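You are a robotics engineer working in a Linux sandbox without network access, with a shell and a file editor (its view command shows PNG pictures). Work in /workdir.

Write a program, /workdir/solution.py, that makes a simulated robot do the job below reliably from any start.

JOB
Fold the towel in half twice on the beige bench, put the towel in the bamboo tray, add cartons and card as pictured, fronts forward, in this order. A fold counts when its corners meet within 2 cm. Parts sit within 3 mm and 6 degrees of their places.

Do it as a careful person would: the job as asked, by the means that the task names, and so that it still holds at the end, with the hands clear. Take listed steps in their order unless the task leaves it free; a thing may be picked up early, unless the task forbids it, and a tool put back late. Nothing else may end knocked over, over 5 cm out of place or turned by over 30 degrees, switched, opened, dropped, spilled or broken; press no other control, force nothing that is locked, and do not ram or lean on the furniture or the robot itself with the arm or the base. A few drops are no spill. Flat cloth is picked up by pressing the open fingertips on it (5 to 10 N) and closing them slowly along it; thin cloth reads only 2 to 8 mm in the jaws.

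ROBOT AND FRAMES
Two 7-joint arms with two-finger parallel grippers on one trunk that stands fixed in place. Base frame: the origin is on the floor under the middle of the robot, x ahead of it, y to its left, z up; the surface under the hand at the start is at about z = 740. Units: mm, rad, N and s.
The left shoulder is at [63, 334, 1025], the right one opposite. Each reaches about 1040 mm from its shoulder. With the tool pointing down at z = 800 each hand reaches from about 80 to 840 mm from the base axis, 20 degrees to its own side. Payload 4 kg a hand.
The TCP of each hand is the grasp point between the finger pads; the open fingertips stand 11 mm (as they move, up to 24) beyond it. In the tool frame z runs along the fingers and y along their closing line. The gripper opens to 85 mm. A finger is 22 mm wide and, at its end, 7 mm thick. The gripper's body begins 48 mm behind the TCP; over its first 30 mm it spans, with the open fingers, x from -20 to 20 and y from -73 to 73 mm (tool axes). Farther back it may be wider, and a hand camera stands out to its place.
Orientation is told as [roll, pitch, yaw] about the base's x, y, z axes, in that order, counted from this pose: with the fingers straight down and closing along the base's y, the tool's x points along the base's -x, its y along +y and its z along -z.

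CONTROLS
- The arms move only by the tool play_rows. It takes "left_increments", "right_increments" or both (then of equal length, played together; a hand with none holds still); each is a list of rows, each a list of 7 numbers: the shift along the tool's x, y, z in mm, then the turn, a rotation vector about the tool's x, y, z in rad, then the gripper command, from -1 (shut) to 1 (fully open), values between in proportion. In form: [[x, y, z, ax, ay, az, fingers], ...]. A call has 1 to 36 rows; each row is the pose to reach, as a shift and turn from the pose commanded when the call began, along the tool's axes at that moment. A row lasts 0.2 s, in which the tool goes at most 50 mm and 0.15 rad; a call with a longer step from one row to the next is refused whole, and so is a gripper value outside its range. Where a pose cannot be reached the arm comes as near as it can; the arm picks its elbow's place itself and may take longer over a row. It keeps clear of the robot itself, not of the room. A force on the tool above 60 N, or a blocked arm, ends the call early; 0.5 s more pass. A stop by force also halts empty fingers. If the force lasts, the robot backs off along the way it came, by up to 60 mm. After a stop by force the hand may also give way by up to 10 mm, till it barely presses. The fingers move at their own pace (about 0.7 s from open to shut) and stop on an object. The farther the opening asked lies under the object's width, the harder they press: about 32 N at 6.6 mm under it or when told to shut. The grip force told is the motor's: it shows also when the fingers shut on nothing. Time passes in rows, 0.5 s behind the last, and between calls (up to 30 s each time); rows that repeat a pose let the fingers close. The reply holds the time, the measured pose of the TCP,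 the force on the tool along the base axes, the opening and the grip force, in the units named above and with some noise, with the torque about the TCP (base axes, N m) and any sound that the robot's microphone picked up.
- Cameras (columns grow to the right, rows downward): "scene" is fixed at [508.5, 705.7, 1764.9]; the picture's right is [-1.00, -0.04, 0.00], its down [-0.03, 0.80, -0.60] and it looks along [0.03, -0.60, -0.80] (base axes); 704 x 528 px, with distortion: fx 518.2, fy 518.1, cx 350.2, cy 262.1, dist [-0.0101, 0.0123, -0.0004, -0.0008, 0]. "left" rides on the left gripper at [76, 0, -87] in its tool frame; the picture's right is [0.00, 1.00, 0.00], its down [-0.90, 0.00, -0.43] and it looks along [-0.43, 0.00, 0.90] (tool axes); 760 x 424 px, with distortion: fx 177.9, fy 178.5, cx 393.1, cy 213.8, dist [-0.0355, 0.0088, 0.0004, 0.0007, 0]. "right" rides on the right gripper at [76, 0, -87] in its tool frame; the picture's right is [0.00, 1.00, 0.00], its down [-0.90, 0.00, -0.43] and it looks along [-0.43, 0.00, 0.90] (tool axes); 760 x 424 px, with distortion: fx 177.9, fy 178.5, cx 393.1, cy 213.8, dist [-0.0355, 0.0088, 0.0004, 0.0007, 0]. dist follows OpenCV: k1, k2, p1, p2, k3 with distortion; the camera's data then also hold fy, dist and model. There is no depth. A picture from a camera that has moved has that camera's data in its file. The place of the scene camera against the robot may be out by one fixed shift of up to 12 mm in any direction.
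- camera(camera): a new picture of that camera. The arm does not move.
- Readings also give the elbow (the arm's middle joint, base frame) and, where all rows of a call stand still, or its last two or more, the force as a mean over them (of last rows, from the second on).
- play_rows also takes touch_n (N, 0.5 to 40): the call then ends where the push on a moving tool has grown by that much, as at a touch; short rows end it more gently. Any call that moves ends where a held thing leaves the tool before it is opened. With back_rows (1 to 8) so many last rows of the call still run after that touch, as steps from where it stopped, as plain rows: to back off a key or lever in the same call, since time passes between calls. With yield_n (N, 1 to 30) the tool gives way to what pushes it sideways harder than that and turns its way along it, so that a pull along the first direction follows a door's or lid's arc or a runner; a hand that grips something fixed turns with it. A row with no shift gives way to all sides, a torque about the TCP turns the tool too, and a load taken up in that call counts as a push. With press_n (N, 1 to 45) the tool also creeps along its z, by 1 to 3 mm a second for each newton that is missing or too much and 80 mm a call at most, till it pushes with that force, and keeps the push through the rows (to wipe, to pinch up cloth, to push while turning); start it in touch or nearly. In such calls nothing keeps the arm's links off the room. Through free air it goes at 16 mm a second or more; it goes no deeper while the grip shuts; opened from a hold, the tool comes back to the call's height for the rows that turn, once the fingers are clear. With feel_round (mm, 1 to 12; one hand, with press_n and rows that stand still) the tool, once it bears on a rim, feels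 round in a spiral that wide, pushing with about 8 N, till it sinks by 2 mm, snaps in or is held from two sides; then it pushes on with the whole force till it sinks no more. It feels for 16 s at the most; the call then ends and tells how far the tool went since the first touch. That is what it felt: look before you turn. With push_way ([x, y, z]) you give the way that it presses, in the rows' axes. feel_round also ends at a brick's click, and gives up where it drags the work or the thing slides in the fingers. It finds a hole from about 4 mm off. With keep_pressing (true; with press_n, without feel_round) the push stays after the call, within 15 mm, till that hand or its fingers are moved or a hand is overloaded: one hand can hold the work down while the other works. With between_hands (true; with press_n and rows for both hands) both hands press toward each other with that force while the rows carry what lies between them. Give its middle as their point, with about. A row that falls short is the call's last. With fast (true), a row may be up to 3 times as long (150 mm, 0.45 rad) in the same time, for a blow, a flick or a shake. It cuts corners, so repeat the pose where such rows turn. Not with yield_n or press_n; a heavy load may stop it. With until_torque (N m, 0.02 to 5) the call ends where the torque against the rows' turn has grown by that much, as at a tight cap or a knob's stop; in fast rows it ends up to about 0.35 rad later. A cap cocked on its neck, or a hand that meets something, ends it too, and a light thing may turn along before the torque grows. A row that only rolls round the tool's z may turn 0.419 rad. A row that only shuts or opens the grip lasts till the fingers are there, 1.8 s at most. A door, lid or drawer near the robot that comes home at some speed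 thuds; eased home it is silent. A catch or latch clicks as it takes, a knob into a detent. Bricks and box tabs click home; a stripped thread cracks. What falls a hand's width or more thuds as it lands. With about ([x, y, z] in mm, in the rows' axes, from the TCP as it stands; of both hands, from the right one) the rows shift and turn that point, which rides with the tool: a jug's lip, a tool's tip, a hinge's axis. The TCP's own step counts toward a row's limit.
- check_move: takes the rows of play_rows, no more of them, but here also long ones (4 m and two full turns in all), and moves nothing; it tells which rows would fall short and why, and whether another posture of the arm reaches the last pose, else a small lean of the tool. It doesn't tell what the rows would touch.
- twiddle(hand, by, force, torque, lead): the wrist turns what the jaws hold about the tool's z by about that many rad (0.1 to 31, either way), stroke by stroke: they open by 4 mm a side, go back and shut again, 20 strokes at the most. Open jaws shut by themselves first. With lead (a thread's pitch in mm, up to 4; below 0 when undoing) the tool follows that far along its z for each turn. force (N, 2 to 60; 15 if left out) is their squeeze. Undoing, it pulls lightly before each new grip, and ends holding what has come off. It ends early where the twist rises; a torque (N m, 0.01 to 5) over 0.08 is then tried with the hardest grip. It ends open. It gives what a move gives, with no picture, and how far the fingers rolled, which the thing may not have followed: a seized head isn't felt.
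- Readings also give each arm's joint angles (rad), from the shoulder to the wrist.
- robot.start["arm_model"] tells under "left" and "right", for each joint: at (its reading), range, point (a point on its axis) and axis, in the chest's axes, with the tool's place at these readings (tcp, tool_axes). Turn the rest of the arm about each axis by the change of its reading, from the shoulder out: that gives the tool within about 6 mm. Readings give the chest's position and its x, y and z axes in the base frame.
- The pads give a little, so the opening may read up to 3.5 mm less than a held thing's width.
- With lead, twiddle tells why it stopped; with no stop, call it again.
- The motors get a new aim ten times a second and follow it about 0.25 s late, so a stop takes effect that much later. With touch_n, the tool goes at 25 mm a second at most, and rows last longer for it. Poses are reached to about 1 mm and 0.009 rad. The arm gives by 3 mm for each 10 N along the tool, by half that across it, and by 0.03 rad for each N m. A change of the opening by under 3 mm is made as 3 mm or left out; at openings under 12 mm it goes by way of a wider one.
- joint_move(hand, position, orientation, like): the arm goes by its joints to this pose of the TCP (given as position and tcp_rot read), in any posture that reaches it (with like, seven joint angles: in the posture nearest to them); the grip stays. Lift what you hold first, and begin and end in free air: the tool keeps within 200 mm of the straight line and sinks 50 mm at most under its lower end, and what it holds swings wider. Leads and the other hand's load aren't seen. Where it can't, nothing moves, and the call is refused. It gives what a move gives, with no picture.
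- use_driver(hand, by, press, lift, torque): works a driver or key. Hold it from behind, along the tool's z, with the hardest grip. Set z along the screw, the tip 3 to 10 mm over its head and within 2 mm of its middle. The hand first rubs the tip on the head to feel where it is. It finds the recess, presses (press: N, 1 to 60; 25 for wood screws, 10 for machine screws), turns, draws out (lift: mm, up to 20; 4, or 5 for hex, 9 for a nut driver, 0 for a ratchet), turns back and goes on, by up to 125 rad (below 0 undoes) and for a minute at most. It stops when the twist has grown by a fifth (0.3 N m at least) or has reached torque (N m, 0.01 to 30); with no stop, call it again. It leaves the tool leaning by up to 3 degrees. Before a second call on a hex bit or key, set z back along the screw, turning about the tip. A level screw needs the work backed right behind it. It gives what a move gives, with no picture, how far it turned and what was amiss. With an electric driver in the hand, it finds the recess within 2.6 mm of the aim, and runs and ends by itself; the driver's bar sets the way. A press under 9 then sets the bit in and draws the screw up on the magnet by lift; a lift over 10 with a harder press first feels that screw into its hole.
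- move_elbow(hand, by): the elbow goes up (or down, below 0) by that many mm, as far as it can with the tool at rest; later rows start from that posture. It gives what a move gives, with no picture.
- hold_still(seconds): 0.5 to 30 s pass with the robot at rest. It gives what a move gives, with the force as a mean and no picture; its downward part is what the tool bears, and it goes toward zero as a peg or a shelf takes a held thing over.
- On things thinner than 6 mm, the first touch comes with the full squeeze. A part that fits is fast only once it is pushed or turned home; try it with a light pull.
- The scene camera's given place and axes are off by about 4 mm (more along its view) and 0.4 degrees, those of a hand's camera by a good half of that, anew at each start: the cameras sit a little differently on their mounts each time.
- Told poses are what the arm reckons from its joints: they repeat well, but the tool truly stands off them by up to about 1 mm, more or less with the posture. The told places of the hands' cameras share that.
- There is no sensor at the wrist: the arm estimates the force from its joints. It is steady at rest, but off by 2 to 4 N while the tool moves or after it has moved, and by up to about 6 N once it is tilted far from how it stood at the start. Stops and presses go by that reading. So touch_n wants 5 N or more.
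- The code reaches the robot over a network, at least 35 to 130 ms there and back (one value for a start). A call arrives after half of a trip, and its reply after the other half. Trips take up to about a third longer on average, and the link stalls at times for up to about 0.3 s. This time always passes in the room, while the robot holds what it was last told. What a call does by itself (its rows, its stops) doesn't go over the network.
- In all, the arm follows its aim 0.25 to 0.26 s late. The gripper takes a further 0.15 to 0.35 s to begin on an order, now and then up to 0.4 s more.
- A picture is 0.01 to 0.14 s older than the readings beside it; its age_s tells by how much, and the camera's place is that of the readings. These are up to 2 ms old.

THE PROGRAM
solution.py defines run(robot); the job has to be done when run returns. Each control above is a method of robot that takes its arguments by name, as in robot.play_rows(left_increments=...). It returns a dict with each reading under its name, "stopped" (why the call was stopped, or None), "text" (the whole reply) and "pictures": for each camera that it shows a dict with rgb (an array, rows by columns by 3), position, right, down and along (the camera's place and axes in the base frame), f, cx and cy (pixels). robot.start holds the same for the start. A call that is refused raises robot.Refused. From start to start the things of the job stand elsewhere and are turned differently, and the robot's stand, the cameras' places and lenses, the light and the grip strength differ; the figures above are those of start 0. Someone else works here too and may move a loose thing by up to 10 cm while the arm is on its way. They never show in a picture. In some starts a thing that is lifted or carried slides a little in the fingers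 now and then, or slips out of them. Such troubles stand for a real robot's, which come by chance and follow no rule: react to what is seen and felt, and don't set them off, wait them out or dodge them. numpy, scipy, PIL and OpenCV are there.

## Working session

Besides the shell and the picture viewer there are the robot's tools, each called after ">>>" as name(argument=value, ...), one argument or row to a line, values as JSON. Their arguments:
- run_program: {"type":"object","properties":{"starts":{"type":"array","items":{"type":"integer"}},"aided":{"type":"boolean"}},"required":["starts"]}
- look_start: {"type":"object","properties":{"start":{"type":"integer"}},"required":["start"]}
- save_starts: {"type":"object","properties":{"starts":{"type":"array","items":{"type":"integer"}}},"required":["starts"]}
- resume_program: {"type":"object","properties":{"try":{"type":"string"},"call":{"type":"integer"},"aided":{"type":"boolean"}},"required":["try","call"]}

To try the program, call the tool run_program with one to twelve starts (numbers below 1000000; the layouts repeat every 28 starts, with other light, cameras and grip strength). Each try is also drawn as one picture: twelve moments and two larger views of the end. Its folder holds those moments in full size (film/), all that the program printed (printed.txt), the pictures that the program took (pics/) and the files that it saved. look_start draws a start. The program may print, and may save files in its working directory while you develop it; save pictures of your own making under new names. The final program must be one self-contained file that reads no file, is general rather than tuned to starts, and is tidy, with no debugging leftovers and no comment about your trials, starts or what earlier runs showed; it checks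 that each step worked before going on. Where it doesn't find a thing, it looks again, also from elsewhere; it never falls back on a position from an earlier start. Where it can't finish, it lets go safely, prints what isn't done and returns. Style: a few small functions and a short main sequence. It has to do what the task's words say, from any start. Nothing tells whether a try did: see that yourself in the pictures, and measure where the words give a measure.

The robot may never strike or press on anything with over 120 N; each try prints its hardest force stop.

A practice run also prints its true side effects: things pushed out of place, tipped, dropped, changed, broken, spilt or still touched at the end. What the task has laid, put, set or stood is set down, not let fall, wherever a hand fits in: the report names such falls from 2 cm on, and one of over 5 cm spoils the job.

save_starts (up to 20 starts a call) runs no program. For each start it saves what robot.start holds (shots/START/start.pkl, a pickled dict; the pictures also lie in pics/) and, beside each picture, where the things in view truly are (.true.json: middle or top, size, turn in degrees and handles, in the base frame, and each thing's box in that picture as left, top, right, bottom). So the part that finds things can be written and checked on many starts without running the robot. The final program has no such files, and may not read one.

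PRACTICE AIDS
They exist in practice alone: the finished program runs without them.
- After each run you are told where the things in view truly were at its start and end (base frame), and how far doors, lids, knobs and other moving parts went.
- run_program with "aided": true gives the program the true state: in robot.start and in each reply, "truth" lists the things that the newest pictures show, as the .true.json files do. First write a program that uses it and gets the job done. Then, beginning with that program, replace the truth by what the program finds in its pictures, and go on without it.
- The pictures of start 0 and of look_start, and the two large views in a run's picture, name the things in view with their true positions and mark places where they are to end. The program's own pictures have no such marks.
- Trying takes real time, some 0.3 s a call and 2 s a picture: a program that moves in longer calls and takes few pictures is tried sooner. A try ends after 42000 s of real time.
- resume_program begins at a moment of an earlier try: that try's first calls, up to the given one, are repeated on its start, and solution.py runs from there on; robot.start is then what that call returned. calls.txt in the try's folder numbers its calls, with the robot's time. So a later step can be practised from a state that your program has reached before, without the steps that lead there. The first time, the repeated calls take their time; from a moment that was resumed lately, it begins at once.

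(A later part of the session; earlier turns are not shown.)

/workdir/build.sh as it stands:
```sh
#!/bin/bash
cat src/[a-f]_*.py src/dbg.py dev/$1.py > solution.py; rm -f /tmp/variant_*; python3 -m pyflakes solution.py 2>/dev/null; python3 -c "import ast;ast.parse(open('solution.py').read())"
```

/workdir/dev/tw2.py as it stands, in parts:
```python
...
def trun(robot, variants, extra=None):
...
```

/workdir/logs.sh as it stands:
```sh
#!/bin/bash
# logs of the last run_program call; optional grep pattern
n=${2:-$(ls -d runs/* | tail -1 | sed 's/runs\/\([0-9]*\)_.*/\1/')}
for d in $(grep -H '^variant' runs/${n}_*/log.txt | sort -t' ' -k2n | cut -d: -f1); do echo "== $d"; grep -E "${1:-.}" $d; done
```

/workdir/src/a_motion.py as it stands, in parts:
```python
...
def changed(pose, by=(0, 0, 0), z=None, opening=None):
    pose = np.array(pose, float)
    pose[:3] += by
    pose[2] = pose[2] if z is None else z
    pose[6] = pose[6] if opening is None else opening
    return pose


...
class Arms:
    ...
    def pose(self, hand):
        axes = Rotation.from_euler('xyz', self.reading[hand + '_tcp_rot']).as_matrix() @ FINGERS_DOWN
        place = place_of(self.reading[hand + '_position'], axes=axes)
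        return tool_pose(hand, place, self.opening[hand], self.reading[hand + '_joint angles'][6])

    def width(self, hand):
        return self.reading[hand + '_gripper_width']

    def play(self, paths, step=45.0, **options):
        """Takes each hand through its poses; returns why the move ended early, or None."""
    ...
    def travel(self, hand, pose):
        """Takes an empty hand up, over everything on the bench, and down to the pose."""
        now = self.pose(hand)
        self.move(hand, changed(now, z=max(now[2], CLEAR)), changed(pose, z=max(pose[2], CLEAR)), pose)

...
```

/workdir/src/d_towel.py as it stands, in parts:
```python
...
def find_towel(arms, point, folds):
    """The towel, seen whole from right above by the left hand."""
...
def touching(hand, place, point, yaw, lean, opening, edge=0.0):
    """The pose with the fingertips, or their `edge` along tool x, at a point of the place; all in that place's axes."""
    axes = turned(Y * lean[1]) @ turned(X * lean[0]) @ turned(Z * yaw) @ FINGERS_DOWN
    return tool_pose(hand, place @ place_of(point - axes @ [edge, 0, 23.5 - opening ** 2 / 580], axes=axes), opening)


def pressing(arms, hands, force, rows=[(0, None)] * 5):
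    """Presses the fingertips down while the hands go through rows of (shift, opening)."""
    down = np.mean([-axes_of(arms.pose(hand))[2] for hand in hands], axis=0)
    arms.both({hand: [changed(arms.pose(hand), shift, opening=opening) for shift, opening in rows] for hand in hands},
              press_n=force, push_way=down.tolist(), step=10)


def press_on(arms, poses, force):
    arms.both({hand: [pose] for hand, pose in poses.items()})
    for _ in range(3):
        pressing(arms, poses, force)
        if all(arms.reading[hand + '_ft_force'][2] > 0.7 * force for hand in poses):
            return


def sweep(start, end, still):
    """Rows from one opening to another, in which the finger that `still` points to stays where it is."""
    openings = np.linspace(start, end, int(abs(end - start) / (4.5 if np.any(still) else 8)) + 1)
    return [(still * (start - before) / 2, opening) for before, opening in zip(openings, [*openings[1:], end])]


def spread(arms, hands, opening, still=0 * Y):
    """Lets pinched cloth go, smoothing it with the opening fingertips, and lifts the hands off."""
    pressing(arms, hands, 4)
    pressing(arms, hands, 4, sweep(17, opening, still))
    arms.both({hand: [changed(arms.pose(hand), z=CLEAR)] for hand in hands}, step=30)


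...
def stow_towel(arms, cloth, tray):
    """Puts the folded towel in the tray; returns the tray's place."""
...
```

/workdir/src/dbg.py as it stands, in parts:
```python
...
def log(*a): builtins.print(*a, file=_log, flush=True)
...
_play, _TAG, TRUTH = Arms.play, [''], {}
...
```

>>> run_program(
  starts=[581,583,588,48,51,7,66,587,47,6,589,590],
  aided=true,
)

```text
start 581: the program ran to its end; ended at 118 s after 58 calls; force stops 0; side effects: none; picture: runs/042_start581/film.png
truly, at the start (base frame, mm): towel middle [448.0, 75.0, 743.0], its own corners [[290.0, 231.0, 745.0], [291.0, -83.0, 743.0], [609.0, -80.0, 743.0], [606.0, 233.0, 743.0]], 100% lying open; beige bench top [665.0, -30.0, 740.0], turned -90.0 degrees; bamboo tray top [423.0, -252.0, 745.0], turned -90.0 degrees; price card middle [313.0, -409.0, 776.0], turned -176.0 degrees; small cream carton middle [763.0, -422.0, 785.0], turned 20.0 degrees; large wash carton middle [449.0, -456.0, 807.0], turned 78.0 degrees; header card middle [665.0, -689.0, 841.0], turned 0.0 degrees; price card rest middle [313.0, -409.0, 751.0], turned -176.0 degrees; bamboo tray middle [444.0, -252.0, 755.0], turned -90.0 degrees; card rest middle [665.0, -710.0, 755.0], turned 0.0 degrees; new bud box middle [580.0, -835.0, 778.0], turned -86.0 degrees
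truly, at the end (base frame, mm): towel middle [444.0, 259.0, 752.0], its own corners [[510.0, 336.0, 743.0], [518.0, 330.0, 761.0], [518.0, 341.0, 753.0], [517.0, 342.0, 747.0]], 26% lying open; beige bench top [665.0, -30.0, 740.0], turned -90.0 degrees; bamboo tray top [423.0, -252.0, 745.0], turned -90.0 degrees; price card middle [313.0, -409.0, 776.0], turned -176.0 degrees; small cream carton middle [763.0, -422.0, 785.0], turned 20.0 degrees; large wash carton middle [449.0, -456.0, 807.0], turned 78.0 degrees; price card rest middle [313.0, -409.0, 751.0], turned -176.0 degrees; header card middle [665.0, -689.0, 841.0], turned 0.0 degrees; bamboo tray middle [444.0, -252.0, 755.0], turned -90.0 degrees

start 583: the program ran to its end; ended at 117 s after 59 calls; force stops 0; side effects: none; picture: runs/042_start583/film.png
truly, at the start (base frame, mm): towel middle [612.0, 263.0, 743.0], its own corners [[449.0, 414.0, 745.0], [460.0, 101.0, 743.0], [777.0, 113.0, 743.0], [765.0, 426.0, 743.0]], 100% lying open; beige bench top [765.0, 120.0, 740.0], turned -90.0 degrees; bamboo tray top [523.0, -102.0, 745.0], turned -90.0 degrees; price card middle [431.0, -292.0, 776.0], turned 169.0 degrees; small cream carton middle [548.0, -267.0, 785.0], turned -158.0 degrees; large wash carton middle [704.0, -269.0, 807.0], turned 51.0 degrees; price card rest middle [431.0, -292.0, 751.0], turned 169.0 degrees; bamboo tray middle [544.0, -102.0, 755.0], turned -90.0 degrees
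truly, at the end (base frame, mm): towel middle [490.0, 329.0, 753.0], its own corners [[565.0, 393.0, 743.0], [569.0, 401.0, 761.0], [563.0, 406.0, 754.0], [570.0, 399.0, 748.0]], 26% lying open; beige bench top [765.0, 120.0, 740.0], turned -90.0 degrees; bamboo tray top [523.0, -102.0, 745.0], turned -90.0 degrees; price card middle [431.0, -292.0, 776.0], turned 169.0 degrees; small cream carton middle [548.0, -267.0, 785.0], turned -158.0 degrees; large wash carton middle [704.0, -269.0, 807.0], turned 51.0 degrees; price card rest middle [431.0, -292.0, 751.0], turned 169.0 degrees; new bud box middle [680.0, -685.0, 778.0], turned -86.0 degrees

start 588: the program ran to its end; ended at 121 s after 59 calls; force stops 0; side effects: none; picture: runs/042_start588/film.png
truly, at the start (base frame, mm): towel middle [617.0, 112.0, 743.0], its own corners [[423.0, 222.0, 745.0], [506.0, -81.0, 743.0], [812.0, 5.0, 743.0], [728.0, 306.0, 743.0]], 100% lying open; beige bench top [815.0, -30.0, 740.0], turned -90.0 degrees; bamboo tray top [573.0, -252.0, 745.0], turned -90.0 degrees; price card middle [474.0, -442.0, 776.0], turned 169.0 degrees; small cream carton middle [756.0, -421.0, 785.0], turned 124.0 degrees; large wash carton middle [592.0, -397.0, 807.0], turned -86.0 degrees; price card rest middle [474.0, -442.0, 751.0], turned 169.0 degrees; bamboo tray middle [594.0, -252.0, 755.0], turned -90.0 degrees
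truly, at the end (base frame, mm): towel middle [548.0, 300.0, 753.0], its own corners [[620.0, 369.0, 743.0], [619.0, 383.0, 762.0], [616.0, 382.0, 754.0], [621.0, 377.0, 748.0]], 25% lying open; beige bench top [815.0, -30.0, 740.0], turned -90.0 degrees; bamboo tray top [573.0, -252.0, 745.0], turned -90.0 degrees; price card middle [474.0, -442.0, 776.0], turned 169.0 degrees; small cream carton middle [756.0, -421.0, 785.0], turned 124.0 degrees; large wash carton middle [592.0, -397.0, 807.0], turned -86.0 degrees; price card rest middle [474.0, -442.0, 751.0], turned 169.0 degrees

start 48: the program ran to its end; ended at 124 s after 63 calls; force stops 0; side effects: none; picture: runs/042_start48/film.png
truly, at the start (base frame, mm): towel middle [562.0, 146.0, 743.0], its own corners [[411.0, 309.0, 745.0], [398.0, -5.0, 743.0], [716.0, -15.0, 743.0], [726.0, 297.0, 743.0]], 100% lying open; beige bench top [765.0, 20.0, 740.0], turned -90.0 degrees; bamboo tray top [523.0, -202.0, 745.0], turned -90.0 degrees; price card middle [511.0, -384.0, 776.0], turned 176.0 degrees; small cream carton middle [737.0, -341.0, 785.0], turned -87.0 degrees; large wash carton middle [633.0, -369.0, 807.0], turned 56.0 degrees; bamboo tray middle [544.0, -202.0, 755.0], turned -90.0 degrees; new bud box middle [680.0, -785.0, 778.0], turned -86.0 degrees
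truly, at the end (base frame, mm): towel middle [495.0, 273.0, 752.0], its own corners [[564.0, 346.0, 743.0], [570.0, 348.0, 762.0], [564.0, 356.0, 754.0], [570.0, 352.0, 748.0]], 26% lying open; beige bench top [765.0, 20.0, 740.0], turned -90.0 degrees; bamboo tray top [523.0, -202.0, 745.0], turned -90.0 degrees; price card middle [511.0, -384.0, 776.0], turned 176.0 degrees; small cream carton middle [737.0, -341.0, 785.0], turned -87.0 degrees; large wash carton middle [633.0, -369.0, 807.0], turned 56.0 degrees; price card rest middle [511.0, -384.0, 751.0], turned 176.0 degrees

start 51: the program ran to its end; ended at 117 s after 59 calls; force stops 0; side effects: none; picture: runs/042_start51/film.png
truly, at the start (base frame, mm): towel middle [612.0, 263.0, 743.0], its own corners [[449.0, 414.0, 745.0], [460.0, 101.0, 743.0], [777.0, 113.0, 743.0], [765.0, 426.0, 743.0]], 100% lying open; beige bench top [765.0, 120.0, 740.0], turned -90.0 degrees; bamboo tray top [523.0, -102.0, 745.0], turned -90.0 degrees; price card middle [431.0, -292.0, 776.0], turned 169.0 degrees; small cream carton middle [548.0, -267.0, 785.0], turned -158.0 degrees; large wash carton middle [704.0, -269.0, 807.0], turned 51.0 degrees; bamboo tray middle [544.0, -102.0, 755.0], turned -90.0 degrees
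truly, at the end (base frame, mm): towel middle [495.0, 318.0, 752.0], its own corners [[561.0, 395.0, 743.0], [563.0, 394.0, 761.0], [566.0, 403.0, 754.0], [568.0, 403.0, 747.0]], 26% lying open; beige bench top [765.0, 120.0, 740.0], turned -90.0 degrees; bamboo tray top [523.0, -102.0, 745.0], turned -90.0 degrees; price card middle [431.0, -292.0, 776.0], turned 169.0 degrees; small cream carton middle [548.0, -267.0, 785.0], turned -158.0 degrees; large wash carton middle [704.0, -269.0, 807.0], turned 51.0 degrees; price card rest middle [431.0, -292.0, 751.0], turned 169.0 degrees; new bud box middle [680.0, -685.0, 778.0], turned -86.0 degrees

start 7: the program ran to its end; ended at 127 s after 63 calls; force stops 0; side effects: none; picture: runs/042_start7/film.png
truly, at the start (base frame, mm): towel middle [504.0, 204.0, 743.0], its own corners [[318.0, 326.0, 745.0], [381.0, 18.0, 743.0], [692.0, 84.0, 743.0], [627.0, 390.0, 743.0]], 100% lying open; beige bench top [665.0, 20.0, 740.0], turned -90.0 degrees; bamboo tray top [423.0, -202.0, 745.0], turned -90.0 degrees; price card middle [328.0, -382.0, 776.0], turned -167.0 degrees; small cream carton middle [472.0, -424.0, 785.0], turned -136.0 degrees; large wash carton middle [609.0, -399.0, 807.0], turned -103.0 degrees; new bud box middle [580.0, -785.0, 778.0], turned -86.0 degrees; bamboo tray middle [444.0, -202.0, 755.0], turned -90.0 degrees; leaflet middle [865.0, -66.0, 873.0], turned -78.0 degrees; header card middle [665.0, -639.0, 841.0], turned 0.0 degrees
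truly, at the end (base frame, mm): towel middle [449.0, 285.0, 753.0], its own corners [[512.0, 357.0, 743.0], [514.0, 376.0, 762.0], [505.0, 378.0, 753.0], [517.0, 365.0, 748.0]], 27% lying open; beige bench top [665.0, 20.0, 740.0], turned -90.0 degrees; price card middle [328.0, -382.0, 776.0], turned -167.0 degrees; small cream carton middle [472.0, -424.0, 785.0], turned -136.0 degrees; large wash carton middle [609.0, -399.0, 807.0], turned -103.0 degrees; price card rest middle [328.0, -382.0, 751.0], turned -167.0 degrees; header card middle [665.0, -639.0, 841.0], turned 0.0 degrees; new bud box middle [580.0, -785.0, 778.0], turned -86.0 degrees; lane divider middle [665.0, -680.0, 798.0], turned 0.0 degrees; card rest middle [665.0, -660.0, 755.0], turned 0.0 degrees

start 66: the program ran to its end; ended at 118 s after 62 calls; force stops 0; side effects: none; picture: runs/042_start66/film.png
truly, at the start (base frame, mm): towel middle [507.0, 238.0, 743.0], its own corners [[329.0, 371.0, 745.0], [373.0, 60.0, 743.0], [687.0, 107.0, 743.0], [641.0, 416.0, 743.0]], 100% lying open; beige bench top [665.0, 120.0, 740.0], turned -90.0 degrees; bamboo tray top [423.0, -102.0, 745.0], turned -90.0 degrees; price card middle [335.0, -291.0, 776.0], turned 174.0 degrees; small cream carton middle [667.0, -275.0, 785.0], turned 3.0 degrees; large wash carton middle [585.0, -337.0, 807.0], turned 108.0 degrees; price card rest middle [335.0, -291.0, 751.0], turned 174.0 degrees; bamboo tray middle [444.0, -102.0, 755.0], turned -90.0 degrees; header card middle [665.0, -539.0, 841.0], turned 0.0 degrees
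truly, at the end (base frame, mm): towel middle [445.0, 331.0, 753.0], its own corners [[514.0, 400.0, 743.0], [519.0, 408.0, 761.0], [511.0, 423.0, 753.0], [521.0, 407.0, 747.0]], 26% lying open; beige bench top [665.0, 120.0, 740.0], turned -90.0 degrees; bamboo tray top [423.0, -102.0, 745.0], turned -90.0 degrees; small cream carton middle [667.0, -275.0, 785.0], turned 3.0 degrees; large wash carton middle [585.0, -337.0, 807.0], turned 108.0 degrees; price card rest middle [335.0, -291.0, 751.0], turned 174.0 degrees; new bud box middle [580.0, -685.0, 778.0], turned -86.0 degrees; header card middle [665.0, -539.0, 841.0], turned 0.0 degrees; lane divider middle [665.0, -580.0, 798.0], turned 0.0 degrees; card rest middle [665.0, -560.0, 755.0], turned 0.0 degrees; new bud box middle [668.0, -685.0, 778.0], turned 93.0 degrees

start 587: the program ran to its end; ended at 117 s after 59 calls; force stops 0; side effects: none; picture: runs/042_start587/film.png
truly, at the start (base frame, mm): towel middle [457.0, 261.0, 743.0], its own corners [[270.0, 380.0, 745.0], [336.0, 74.0, 743.0], [646.0, 143.0, 743.0], [578.0, 449.0, 743.0]], 100% lying open; beige bench top [665.0, 120.0, 740.0], turned -90.0 degrees; bamboo tray top [423.0, -102.0, 745.0], turned -90.0 degrees; price card middle [391.0, -263.0, 776.0], turned -167.0 degrees; small cream carton middle [638.0, -285.0, 785.0], turned 172.0 degrees; large wash carton middle [556.0, -251.0, 807.0], turned -78.0 degrees; price card rest middle [391.0, -263.0, 751.0], turned -167.0 degrees; bamboo tray middle [444.0, -102.0, 755.0], turned -90.0 degrees; header card middle [665.0, -539.0, 841.0], turned 0.0 degrees; card rest middle [665.0, -560.0, 755.0], turned 0.0 degrees
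truly, at the end (base frame, mm): towel middle [441.0, 304.0, 752.0], its own corners [[511.0, 377.0, 743.0], [513.0, 376.0, 763.0], [506.0, 389.0, 755.0], [517.0, 386.0, 748.0]], 26% lying open; beige bench top [665.0, 120.0, 740.0], turned -90.0 degrees; bamboo tray top [423.0, -102.0, 745.0], turned -90.0 degrees; price card middle [391.0, -263.0, 776.0], turned -167.0 degrees; small cream carton middle [638.0, -285.0, 785.0], turned 172.0 degrees; large wash carton middle [556.0, -251.0, 807.0], turned -78.0 degrees; new bud box middle [580.0, -685.0, 778.0], turned -86.0 degrees; header card middle [665.0, -539.0, 841.0], turned 0.0 degrees; price card rest middle [391.0, -263.0, 751.0], turned -167.0 degrees; lane divider middle [665.0, -580.0, 798.0], turned 0.0 degrees; card rest middle [665.0, -560.0, 755.0], turned 0.0 degrees; new bud box middle [668.0, -685.0, 778.0], turned 93.0 degrees

start 47: the program ran to its end; ended at 120 s after 62 calls; force stops 0; side effects: none; picture: runs/042_start47/film.png
truly, at the start (base frame, mm): towel middle [540.0, 141.0, 743.0], its own corners [[372.0, 287.0, 745.0], [393.0, -26.0, 743.0], [710.0, -3.0, 743.0], [687.0, 309.0, 743.0]], 100% lying open; beige bench top [715.0, -30.0, 740.0], turned -90.0 degrees; bamboo tray top [473.0, -252.0, 745.0], turned -90.0 degrees; price card middle [424.0, -411.0, 776.0], turned 173.0 degrees; small cream carton middle [551.0, -434.0, 785.0], turned -160.0 degrees; large wash carton middle [384.0, -480.0, 807.0], turned 98.0 degrees; header card middle [715.0, -689.0, 841.0], turned 0.0 degrees; price card rest middle [424.0, -411.0, 751.0], turned 173.0 degrees; lane divider middle [715.0, -730.0, 798.0], turned 0.0 degrees; card rest middle [715.0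, -710.0, 755.0], turned 0.0 degrees; bamboo tray middle [494.0, -252.0, 755.0], turned -90.0 degrees; new bud box middle [630.0, -835.0, 778.0], turned -86.0 degrees; new bud box middle [718.0, -835.0, 778.0], turned 93.0 degrees
truly, at the end (base frame, mm): towel middle [444.0, 277.0, 752.0], its own corners [[510.0, 355.0, 743.0], [510.0, 353.0, 762.0], [513.0, 362.0, 754.0], [519.0, 360.0, 747.0]], 26% lying open; beige bench top [715.0, -30.0, 740.0], turned -90.0 degrees; bamboo tray top [473.0, -252.0, 745.0], turned -90.0 degrees; price card middle [424.0, -411.0, 776.0], turned 173.0 degrees; small cream carton middle [551.0, -434.0, 785.0], turned -160.0 degrees; large wash carton middle [384.0, -480.0, 807.0], turned 98.0 degrees; price card rest middle [424.0, -411.0, 751.0], turned 173.0 degrees; bamboo tray middle [494.0, -252.0, 755.0], turned -90.0 degrees; header card middle [715.0, -689.0, 841.0], turned 0.0 degrees

start 6: the program ran to its end; ended at 119 s after 58 calls; force stops 0; side effects: none; picture: runs/042_start6/film.png
truly, at the start (base frame, mm): towel middle [623.0, 165.0, 743.0], its own corners [[454.0, 309.0, 745.0], [478.0, -4.0, 743.0], [795.0, 23.0, 743.0], [768.0, 334.0, 743.0]], 100% lying open; beige bench top [765.0, 20.0, 740.0], turned -90.0 degrees; bamboo tray top [523.0, -202.0, 745.0], turned -90.0 degrees; price card middle [552.0, -389.0, 776.0], turned 165.0 degrees; small cream carton middle [698.0, -367.0, 785.0], turned -73.0 degrees; large wash carton middle [422.0, -434.0, 807.0], turned -178.0 degrees; price card rest middle [552.0, -389.0, 751.0], turned 165.0 degrees; bamboo tray middle [544.0, -202.0, 755.0], turned -90.0 degrees; header card middle [765.0, -639.0, 841.0], turned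 0.0 degrees
truly, at the end (base frame, mm): towel middle [495.0, 277.0, 752.0], its own corners [[563.0, 347.0, 743.0], [564.0, 361.0, 761.0], [555.0, 371.0, 753.0], [568.0, 353.0, 748.0]], 27% lying open; beige bench top [765.0, 20.0, 740.0], turned -90.0 degrees; bamboo tray top [523.0, -202.0, 745.0], turned -90.0 degrees; price card middle [552.0, -389.0, 776.0], turned 165.0 degrees; small cream carton middle [698.0, -367.0, 785.0], turned -73.0 degrees; large wash carton middle [422.0, -434.0, 807.0], turned -178.0 degrees; price card rest middle [552.0, -389.0, 751.0], turned 165.0 degrees

start 589: the program ran to its end; ended at 123 s after 62 calls; force stops 0; side effects: none; picture: runs/042_start589/film.png
truly, at the start (base frame, mm): towel middle [524.0, 121.0, 743.0], its own corners [[333.0, 235.0, 745.0], [408.0, -69.0, 743.0], [716.0, 9.0, 743.0], [640.0, 312.0, 743.0]], 100% lying open; beige bench top [715.0, -30.0, 740.0], turned -90.0 degrees; bamboo tray top [473.0, -252.0, 745.0], turned -90.0 degrees; price card middle [403.0, -424.0, 776.0], turned 172.0 degrees; small cream carton middle [722.0, -379.0, 785.0], turned 31.0 degrees; large wash carton middle [497.0, -431.0, 807.0], turned 138.0 degrees; price card rest middle [403.0, -424.0, 751.0], turned 172.0 degrees; header card middle [715.0, -689.0, 841.0], turned 0.0 degrees; bamboo tray middle [494.0, -252.0, 755.0], turned -90.0 degrees; card rest middle [715.0, -710.0, 755.0], turned 0.0 degrees
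truly, at the end (base frame, mm): towel middle [441.0, 283.0, 752.0], its own corners [[510.0, 358.0, 743.0], [506.0, 357.0, 762.0], [511.0, 367.0, 754.0], [516.0, 365.0, 747.0]], 27% lying open; bamboo tray top [473.0, -252.0, 745.0], turned -90.0 degrees; price card middle [403.0, -424.0, 776.0], turned 172.0 degrees; small cream carton middle [722.0, -379.0, 785.0], turned 31.0 degrees; large wash carton middle [497.0, -431.0, 807.0], turned 138.0 degrees; price card rest middle [403.0, -424.0, 751.0], turned 172.0 degrees; bamboo tray middle [494.0, -252.0, 755.0], turned -90.0 degrees; header card middle [715.0, -689.0, 841.0], turned 0.0 degrees

start 590: the program ran to its end; ended at 143 s after 68 calls; force stops 0; side effects: none; picture: runs/042_start590/film.png
truly, at the start (base frame, mm): towel middle [651.0, 139.0, 743.0], its own corners [[453.0, 240.0, 745.0], [549.0, -59.0, 743.0], [851.0, 41.0, 743.0], [753.0, 338.0, 743.0]], 100% lying open; beige bench top [815.0, -30.0, 740.0], turned -90.0 degrees; bamboo tray top [573.0, -252.0, 745.0], turned -90.0 degrees; price card middle [493.0, -417.0, 776.0], turned -179.0 degrees; small cream carton middle [596.0, -431.0, 785.0], turned 150.0 degrees; large wash carton middle [499.0, -487.0, 807.0], turned -133.0 degrees; price card rest middle [493.0, -417.0, 751.0], turned -179.0 degrees; bamboo tray middle [594.0, -252.0, 755.0], turned -90.0 degrees
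truly, at the end (base frame, mm): towel middle [545.0, 298.0, 753.0], its own corners [[613.0, 370.0, 743.0], [618.0, 378.0, 762.0], [613.0, 384.0, 754.0], [618.0, 377.0, 748.0]], 26% lying open; beige bench top [815.0, -30.0, 740.0], turned -90.0 degrees; bamboo tray top [573.0, -252.0, 745.0], turned -90.0 degrees; price card middle [493.0, -417.0, 776.0], turned -179.0 degrees; small cream carton middle [596.0, -431.0, 785.0], turned 150.0 degrees; large wash carton middle [499.0, -487.0, 807.0], turned -133.0 degrees; price card rest middle [493.0, -417.0, 751.0], turned -179.0 degrees
```

```bash
cd /workdir && cat > k.sh <<'E'
#!/bin/bash
./logs.sh 'GAP|PEEK|WORM|^!|pinch = False' $1 | sed -E "s/top-bottom //; s/ at \[[^]]*\]//; s/, /,/g; s/rel \[\[0,0,[0-9]*\],//; s/\]\] top [0-9.]*/]/; s/ top [0-9.]*//; s/GAP ?//; s/\.0\b//g; s/(right|left) \[/[/g; s/PEEK (lift|mid) tcp \[[^]]*\]/\1/; s/PEEK //; s/== runs\/[0-9]*_start([0-9]*).*/@\1/" | cut -c1-140 | tr '\n' ' ' | tr '@' '\n'; echo
E
chmod +x k.sh; ./k.sh 042 | sed -E 's/fold2 [0-9]* [^ ]* WORM/W/2g; s/fold2 [0-9]* [^ ]* WORM/W/'
```

```text
66 1 [5,5,7] [7,7,4] lift [[-24,-312,3],[-11,-304,30]] 5.2 mid [[-39,-200,128],[0,-138,155]] 5.2 down tcp [-74,-17,50] [[-19,-57,53],[-3,9,29]] 5.2 fold2 17 [7,-5,24],[0,11,15],[7,6,8] W (5,24,40,0,4) w 0 O2-O1 was 16 dy [15,16,16,16] dx [0,0,0,-1] z 23 775 W (5,30,40,4,10) w 7.5 O2-O1 was 16 dy [16,28,27,16] dx [-2,-4,-5,-1] z 21 774 
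6 1 [7,7,7] [5,6,5] lift [[-18,-315,9],[-5,-308,23]] 4.8 mid [[-43,-202,135],[4,-140,148]] 4.8 down tcp [-78,-20,50] [[-13,-25,53],[-6,10,27]] 4.8 fold2 18 [2,-5,21],[-4,12,15],[6,6,8] W (5,30,40,4,10) w 7.2 O2-O1 was 17 dy [14,28,28,14] dx [0,-2,-4,-1] z 21 774 W (8,24,40,4,10) w 4 O2-O1 was 17 dy [15,20,13,15] dx [-3,-2,-3,-3] z 21 771 
588 1 [6,8,7] [1,7,5] lift [[-25,-314,3],[-11,-306,21]] 4.3 mid [[-49,-205,132],[0,-149,150]] 4.3 down tcp [-80,-17,49] [[-20,-31,59],[-8,9,29]] 4.3 fold2 14 [0,-1,22],[-6,12,14],[1,7,8] W (8,24,40,4,10) w 4.3 O2-O1 was 13 dy [5,14,6,6] dx [2,2,4,2] z 22 780 W (3,30,40,4,10) w 3.6 O2-O1 was 5 dy [24,30,24,24] dx [-1,-2,-1,-1] z 22 775 
587 1 [7,9,7] [5,8,4] lift [[-12,-313,3],[3,-302,31]] 5.9 mid [[-34,-200,130],[-32,-92,128]] 4.9 down tcp [-73,-20,49] [[-22,-60,56],[-8,10,26]] 4.9 fold2 15 [1,-1,25],[-6,12,15],[6,8,7] W (3,30,40,4,10) w 0 O2-O1 was 13 dy [0,0,0,0] dx [0,0,0,0] z 25 782 W (5,24,40,0,4) w 0 O2-O1 was 13 dy [0,0,0,1] dx [0,1,1,0] z 23 782 
583 1 [7,8,7] [5,7,5] lift [[-17,-315,10],[-5,-308,19]] 5.9 mid [[-49,-204,138],[4,-138,147]] 4.5 down tcp [-77,-18,49] [[-7,-15,43],[-6,10,25]] 4.5 fold2 20 [2,-8,21],[-5,11,15],[5,7,8] W (5,24,40,0,4) w 5.9 O2-O1 was 19 dy [7,16,7,6] dx [0,1,3,0] z 21 779 W (5,30,40,4,10) w 7.7 O2-O1 was 10 dy [12,19,14,12] dx [0,1,0,0] z 21 774 
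590 1 [7,8,7] [5,6,5] lift [[-17,-314,3],[-4,-305,27]] 5.5 mid [[-33,-199,131],[3,-141,155]] 5.2 down tcp [-78,-20,49] [[-24,-60,51],[-5,5,37]] 5.2 fold2 13 [2,2,24],[-1,13,14],[5,6,8] W (5,30,40,4,10) w 5.2 O2-O1 was 11 dy [14,18,13,14] dx [-1,0,0,-1] z 22 770 W (8,24,40,4,10) w 3.6 O2-O1 was 6 dy [14,16,16,15] dx [-3,-1,-3,-3] z 22 771 
589 1 [10,7,6] [7,7,4] lift [[-16,-314,3],[1,-305,25]] 4.3 mid [[-51,-202,126],[5,-140,152]] 4.3 down tcp [-74,-20,48] [[-13,-19,49],[-3,7,28]] 4.3 fold2 15 [0,-6,22],[1,9,14],[7,7,7] W (8,24,40,4,10) w 5.1 O2-O1 was 15 dy [16,21,16,16] dx [-2,-3,-2,-2] z 22 773 W (3,30,40,4,10) w 5.1 O2-O1 was 10 dy [20,20,20,20] dx [-1,-4,-1,-2] z 22 773 
48 1 [7,8,7] [6,6,5] lift [[-19,-316,3],[-6,-308,22]] 5.6 mid [[-37,-203,128],[-9,-110,149]] 5.3 down tcp [-76,-20,50] [[-19,-58,53],[-3,5,32]] 5.3 fold2 14 [6,-2,23],[-1,10,14],[6,6,8] W (3,30,40,4,10) w 5.9 O2-O1 was 12 dy [16,18,16,16] dx [0,-1,1,0] z 22 773 W (5,24,40,0,4) w 5.9 O2-O1 was 10 dy [9,11,9,9] dx [-2,-1,-2,-2] z 22 772 
47 1 [6,5,7] [10,5,4] lift [[-15,-314,6],[-3,-307,26]] 6 mid [[-42,-205,134],[-28,-99,130]] 4.8 down tcp [-72,-21,49] [[-10,-22,49],[0,3,30]] 4.8 fold2 14 [2,-7,21],[3,7,14],[10,4,7] W (5,24,40,0,4) w 6 O2-O1 was 14 dy [17,17,17,17] dx [-2,-4,-2,-2] z 22 772 W (5,30,40,4,10) w 4 O2-O1 was 14 dy [18,23,18,19] dx [-2,-2,-2,-3] z 22 770 
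7 1 [5,8,7] [6,7,5] lift [[-17,-313,3],[-7,-305,28]] 5.5 mid [[-29,-193,131],[-3,-128,155]] 5.3 down tcp [-75,-20,49] [[-12,-48,45],[-11,13,37]] 5.3 fold2 23 [2,13,24],[-7,22,14],[6,7,8] W (5,30,40,4,10) w 3.5 O2-O1 was 9 dy [24,30,23,25] dx [-3,-4,-3,-4] z 23 771 W (8,24,40,4,10) w 3.5 O2-O1 was 2 dy [14,14,14,14] dx [-2,-1,-2,-2] z 22 771 
581 1 [6,6,7] [8,6,4] lift [[-8,-315,4],[0,-310,12]] 6.5 mid [[-7,-190,145],[11,-158,148]] 4.3 down tcp [-74,-20,50] [[1,-12,36],[6,1,32]] 4.3 fold2 15 [7,-8,22],[9,5,13],[8,7,7] W (8,24,40,4,10) w 3.2 O2-O1 was 13 dy [15,17,15,15] dx [-4,-3,-5,-5] z 21 773 W (3,30,40,4,10) w 0 O2-O1 was 11 dy [1,1,1,0] dx [0,0,0,0] z 21 774 
51 1 [10,4,6] [7,7,4] lift [[-17,-313,14],[-1,-308,18]] 6.1 mid [[-19,-188,152],[-1,-181,141]] 6.1 down tcp [-75,-20,48] [[-7,-16,44],[3,4,31]] 6.1 fold2 16 [2,-8,22],[5,7,14],[7,7,7] W (3,30,40,4,10) w 4 O2-O1 was 15 dy [14,21,14,14] dx [0,-1,-1,-1] z 22 772 W (5,24,40,0,4) w 6.1 O2-O1 was 8 dy [13,13,14,14] dx [-3,-2,-2,-2] z 21 772 
```

```bash
cd /workdir && cat > dev/k2.py <<'E'
def worm(a, cloth, F, W, inset, pull, lift, asym, x=0):
    pl = cloth.place; d = pl[:3, 1]
    def on(along, h, op): return touching('left', pl, np.array([x, cloth.size[1] / 2 - inset + along, h]), 180, (0, 0), op)
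    a.travel('left', on(0, 100, W))
    press_on(a, {'left': on(0, 30, W)}, F)
    s = d * asym; rows = sweep(W, 14, s)[:-1]
    pressing(a, ['left'], F, rows + [(s * (W - 14) / 2, 0), (s * (W - 5) / 2, 0)])
    p = a.pose('left')
    a.play({'left': [changed(p, by=Z * lift), changed(p, by=Z * lift + d * pull), changed(p, by=Z * 2 + d * pull)]}, step=6)
    w = a.width('left')
    spread(a, ['left'], W + 8, -d)
    return w
def extra(a, cloth, tray, V):
    for k in range(2):
        par = [(8, 24, 40, 15, 8, 1, 10), (8, 24, 40, 15, 8, 0, 10)][(V + k) % 2]
        O = np.array(TRUTH['towel']['own_corners'], float)
        w = worm(a, cloth, *par)
        cloth = find_towel(a, cloth.place[:2, 3], 2); Q = np.array(TRUTH['towel']['own_corners'], float)
        log('WORM', (V + k) % 2, 'w', w, 'slid', int((Q - O)[0, 1]), 'dy', (Q - O - (Q - O)[0])[1:, 1].astype(int).tolist(), 'dx', (Q - O - (Q - O)[0])[1:, 0].astype(int).tolist(), 'z', int(Q[1, 2] - 740))
    stow_towel(a, cloth, tray)
def run(robot): trun(robot, [dict(end=-44), dict(end=-44), dict(end=-44, tw=-28), dict(end=-44, tw=-28)], extra)
E
cat dev/tw2.py dev/k2.py > dev/cur.py; ./build.sh cur
```

```text
(no output)
```

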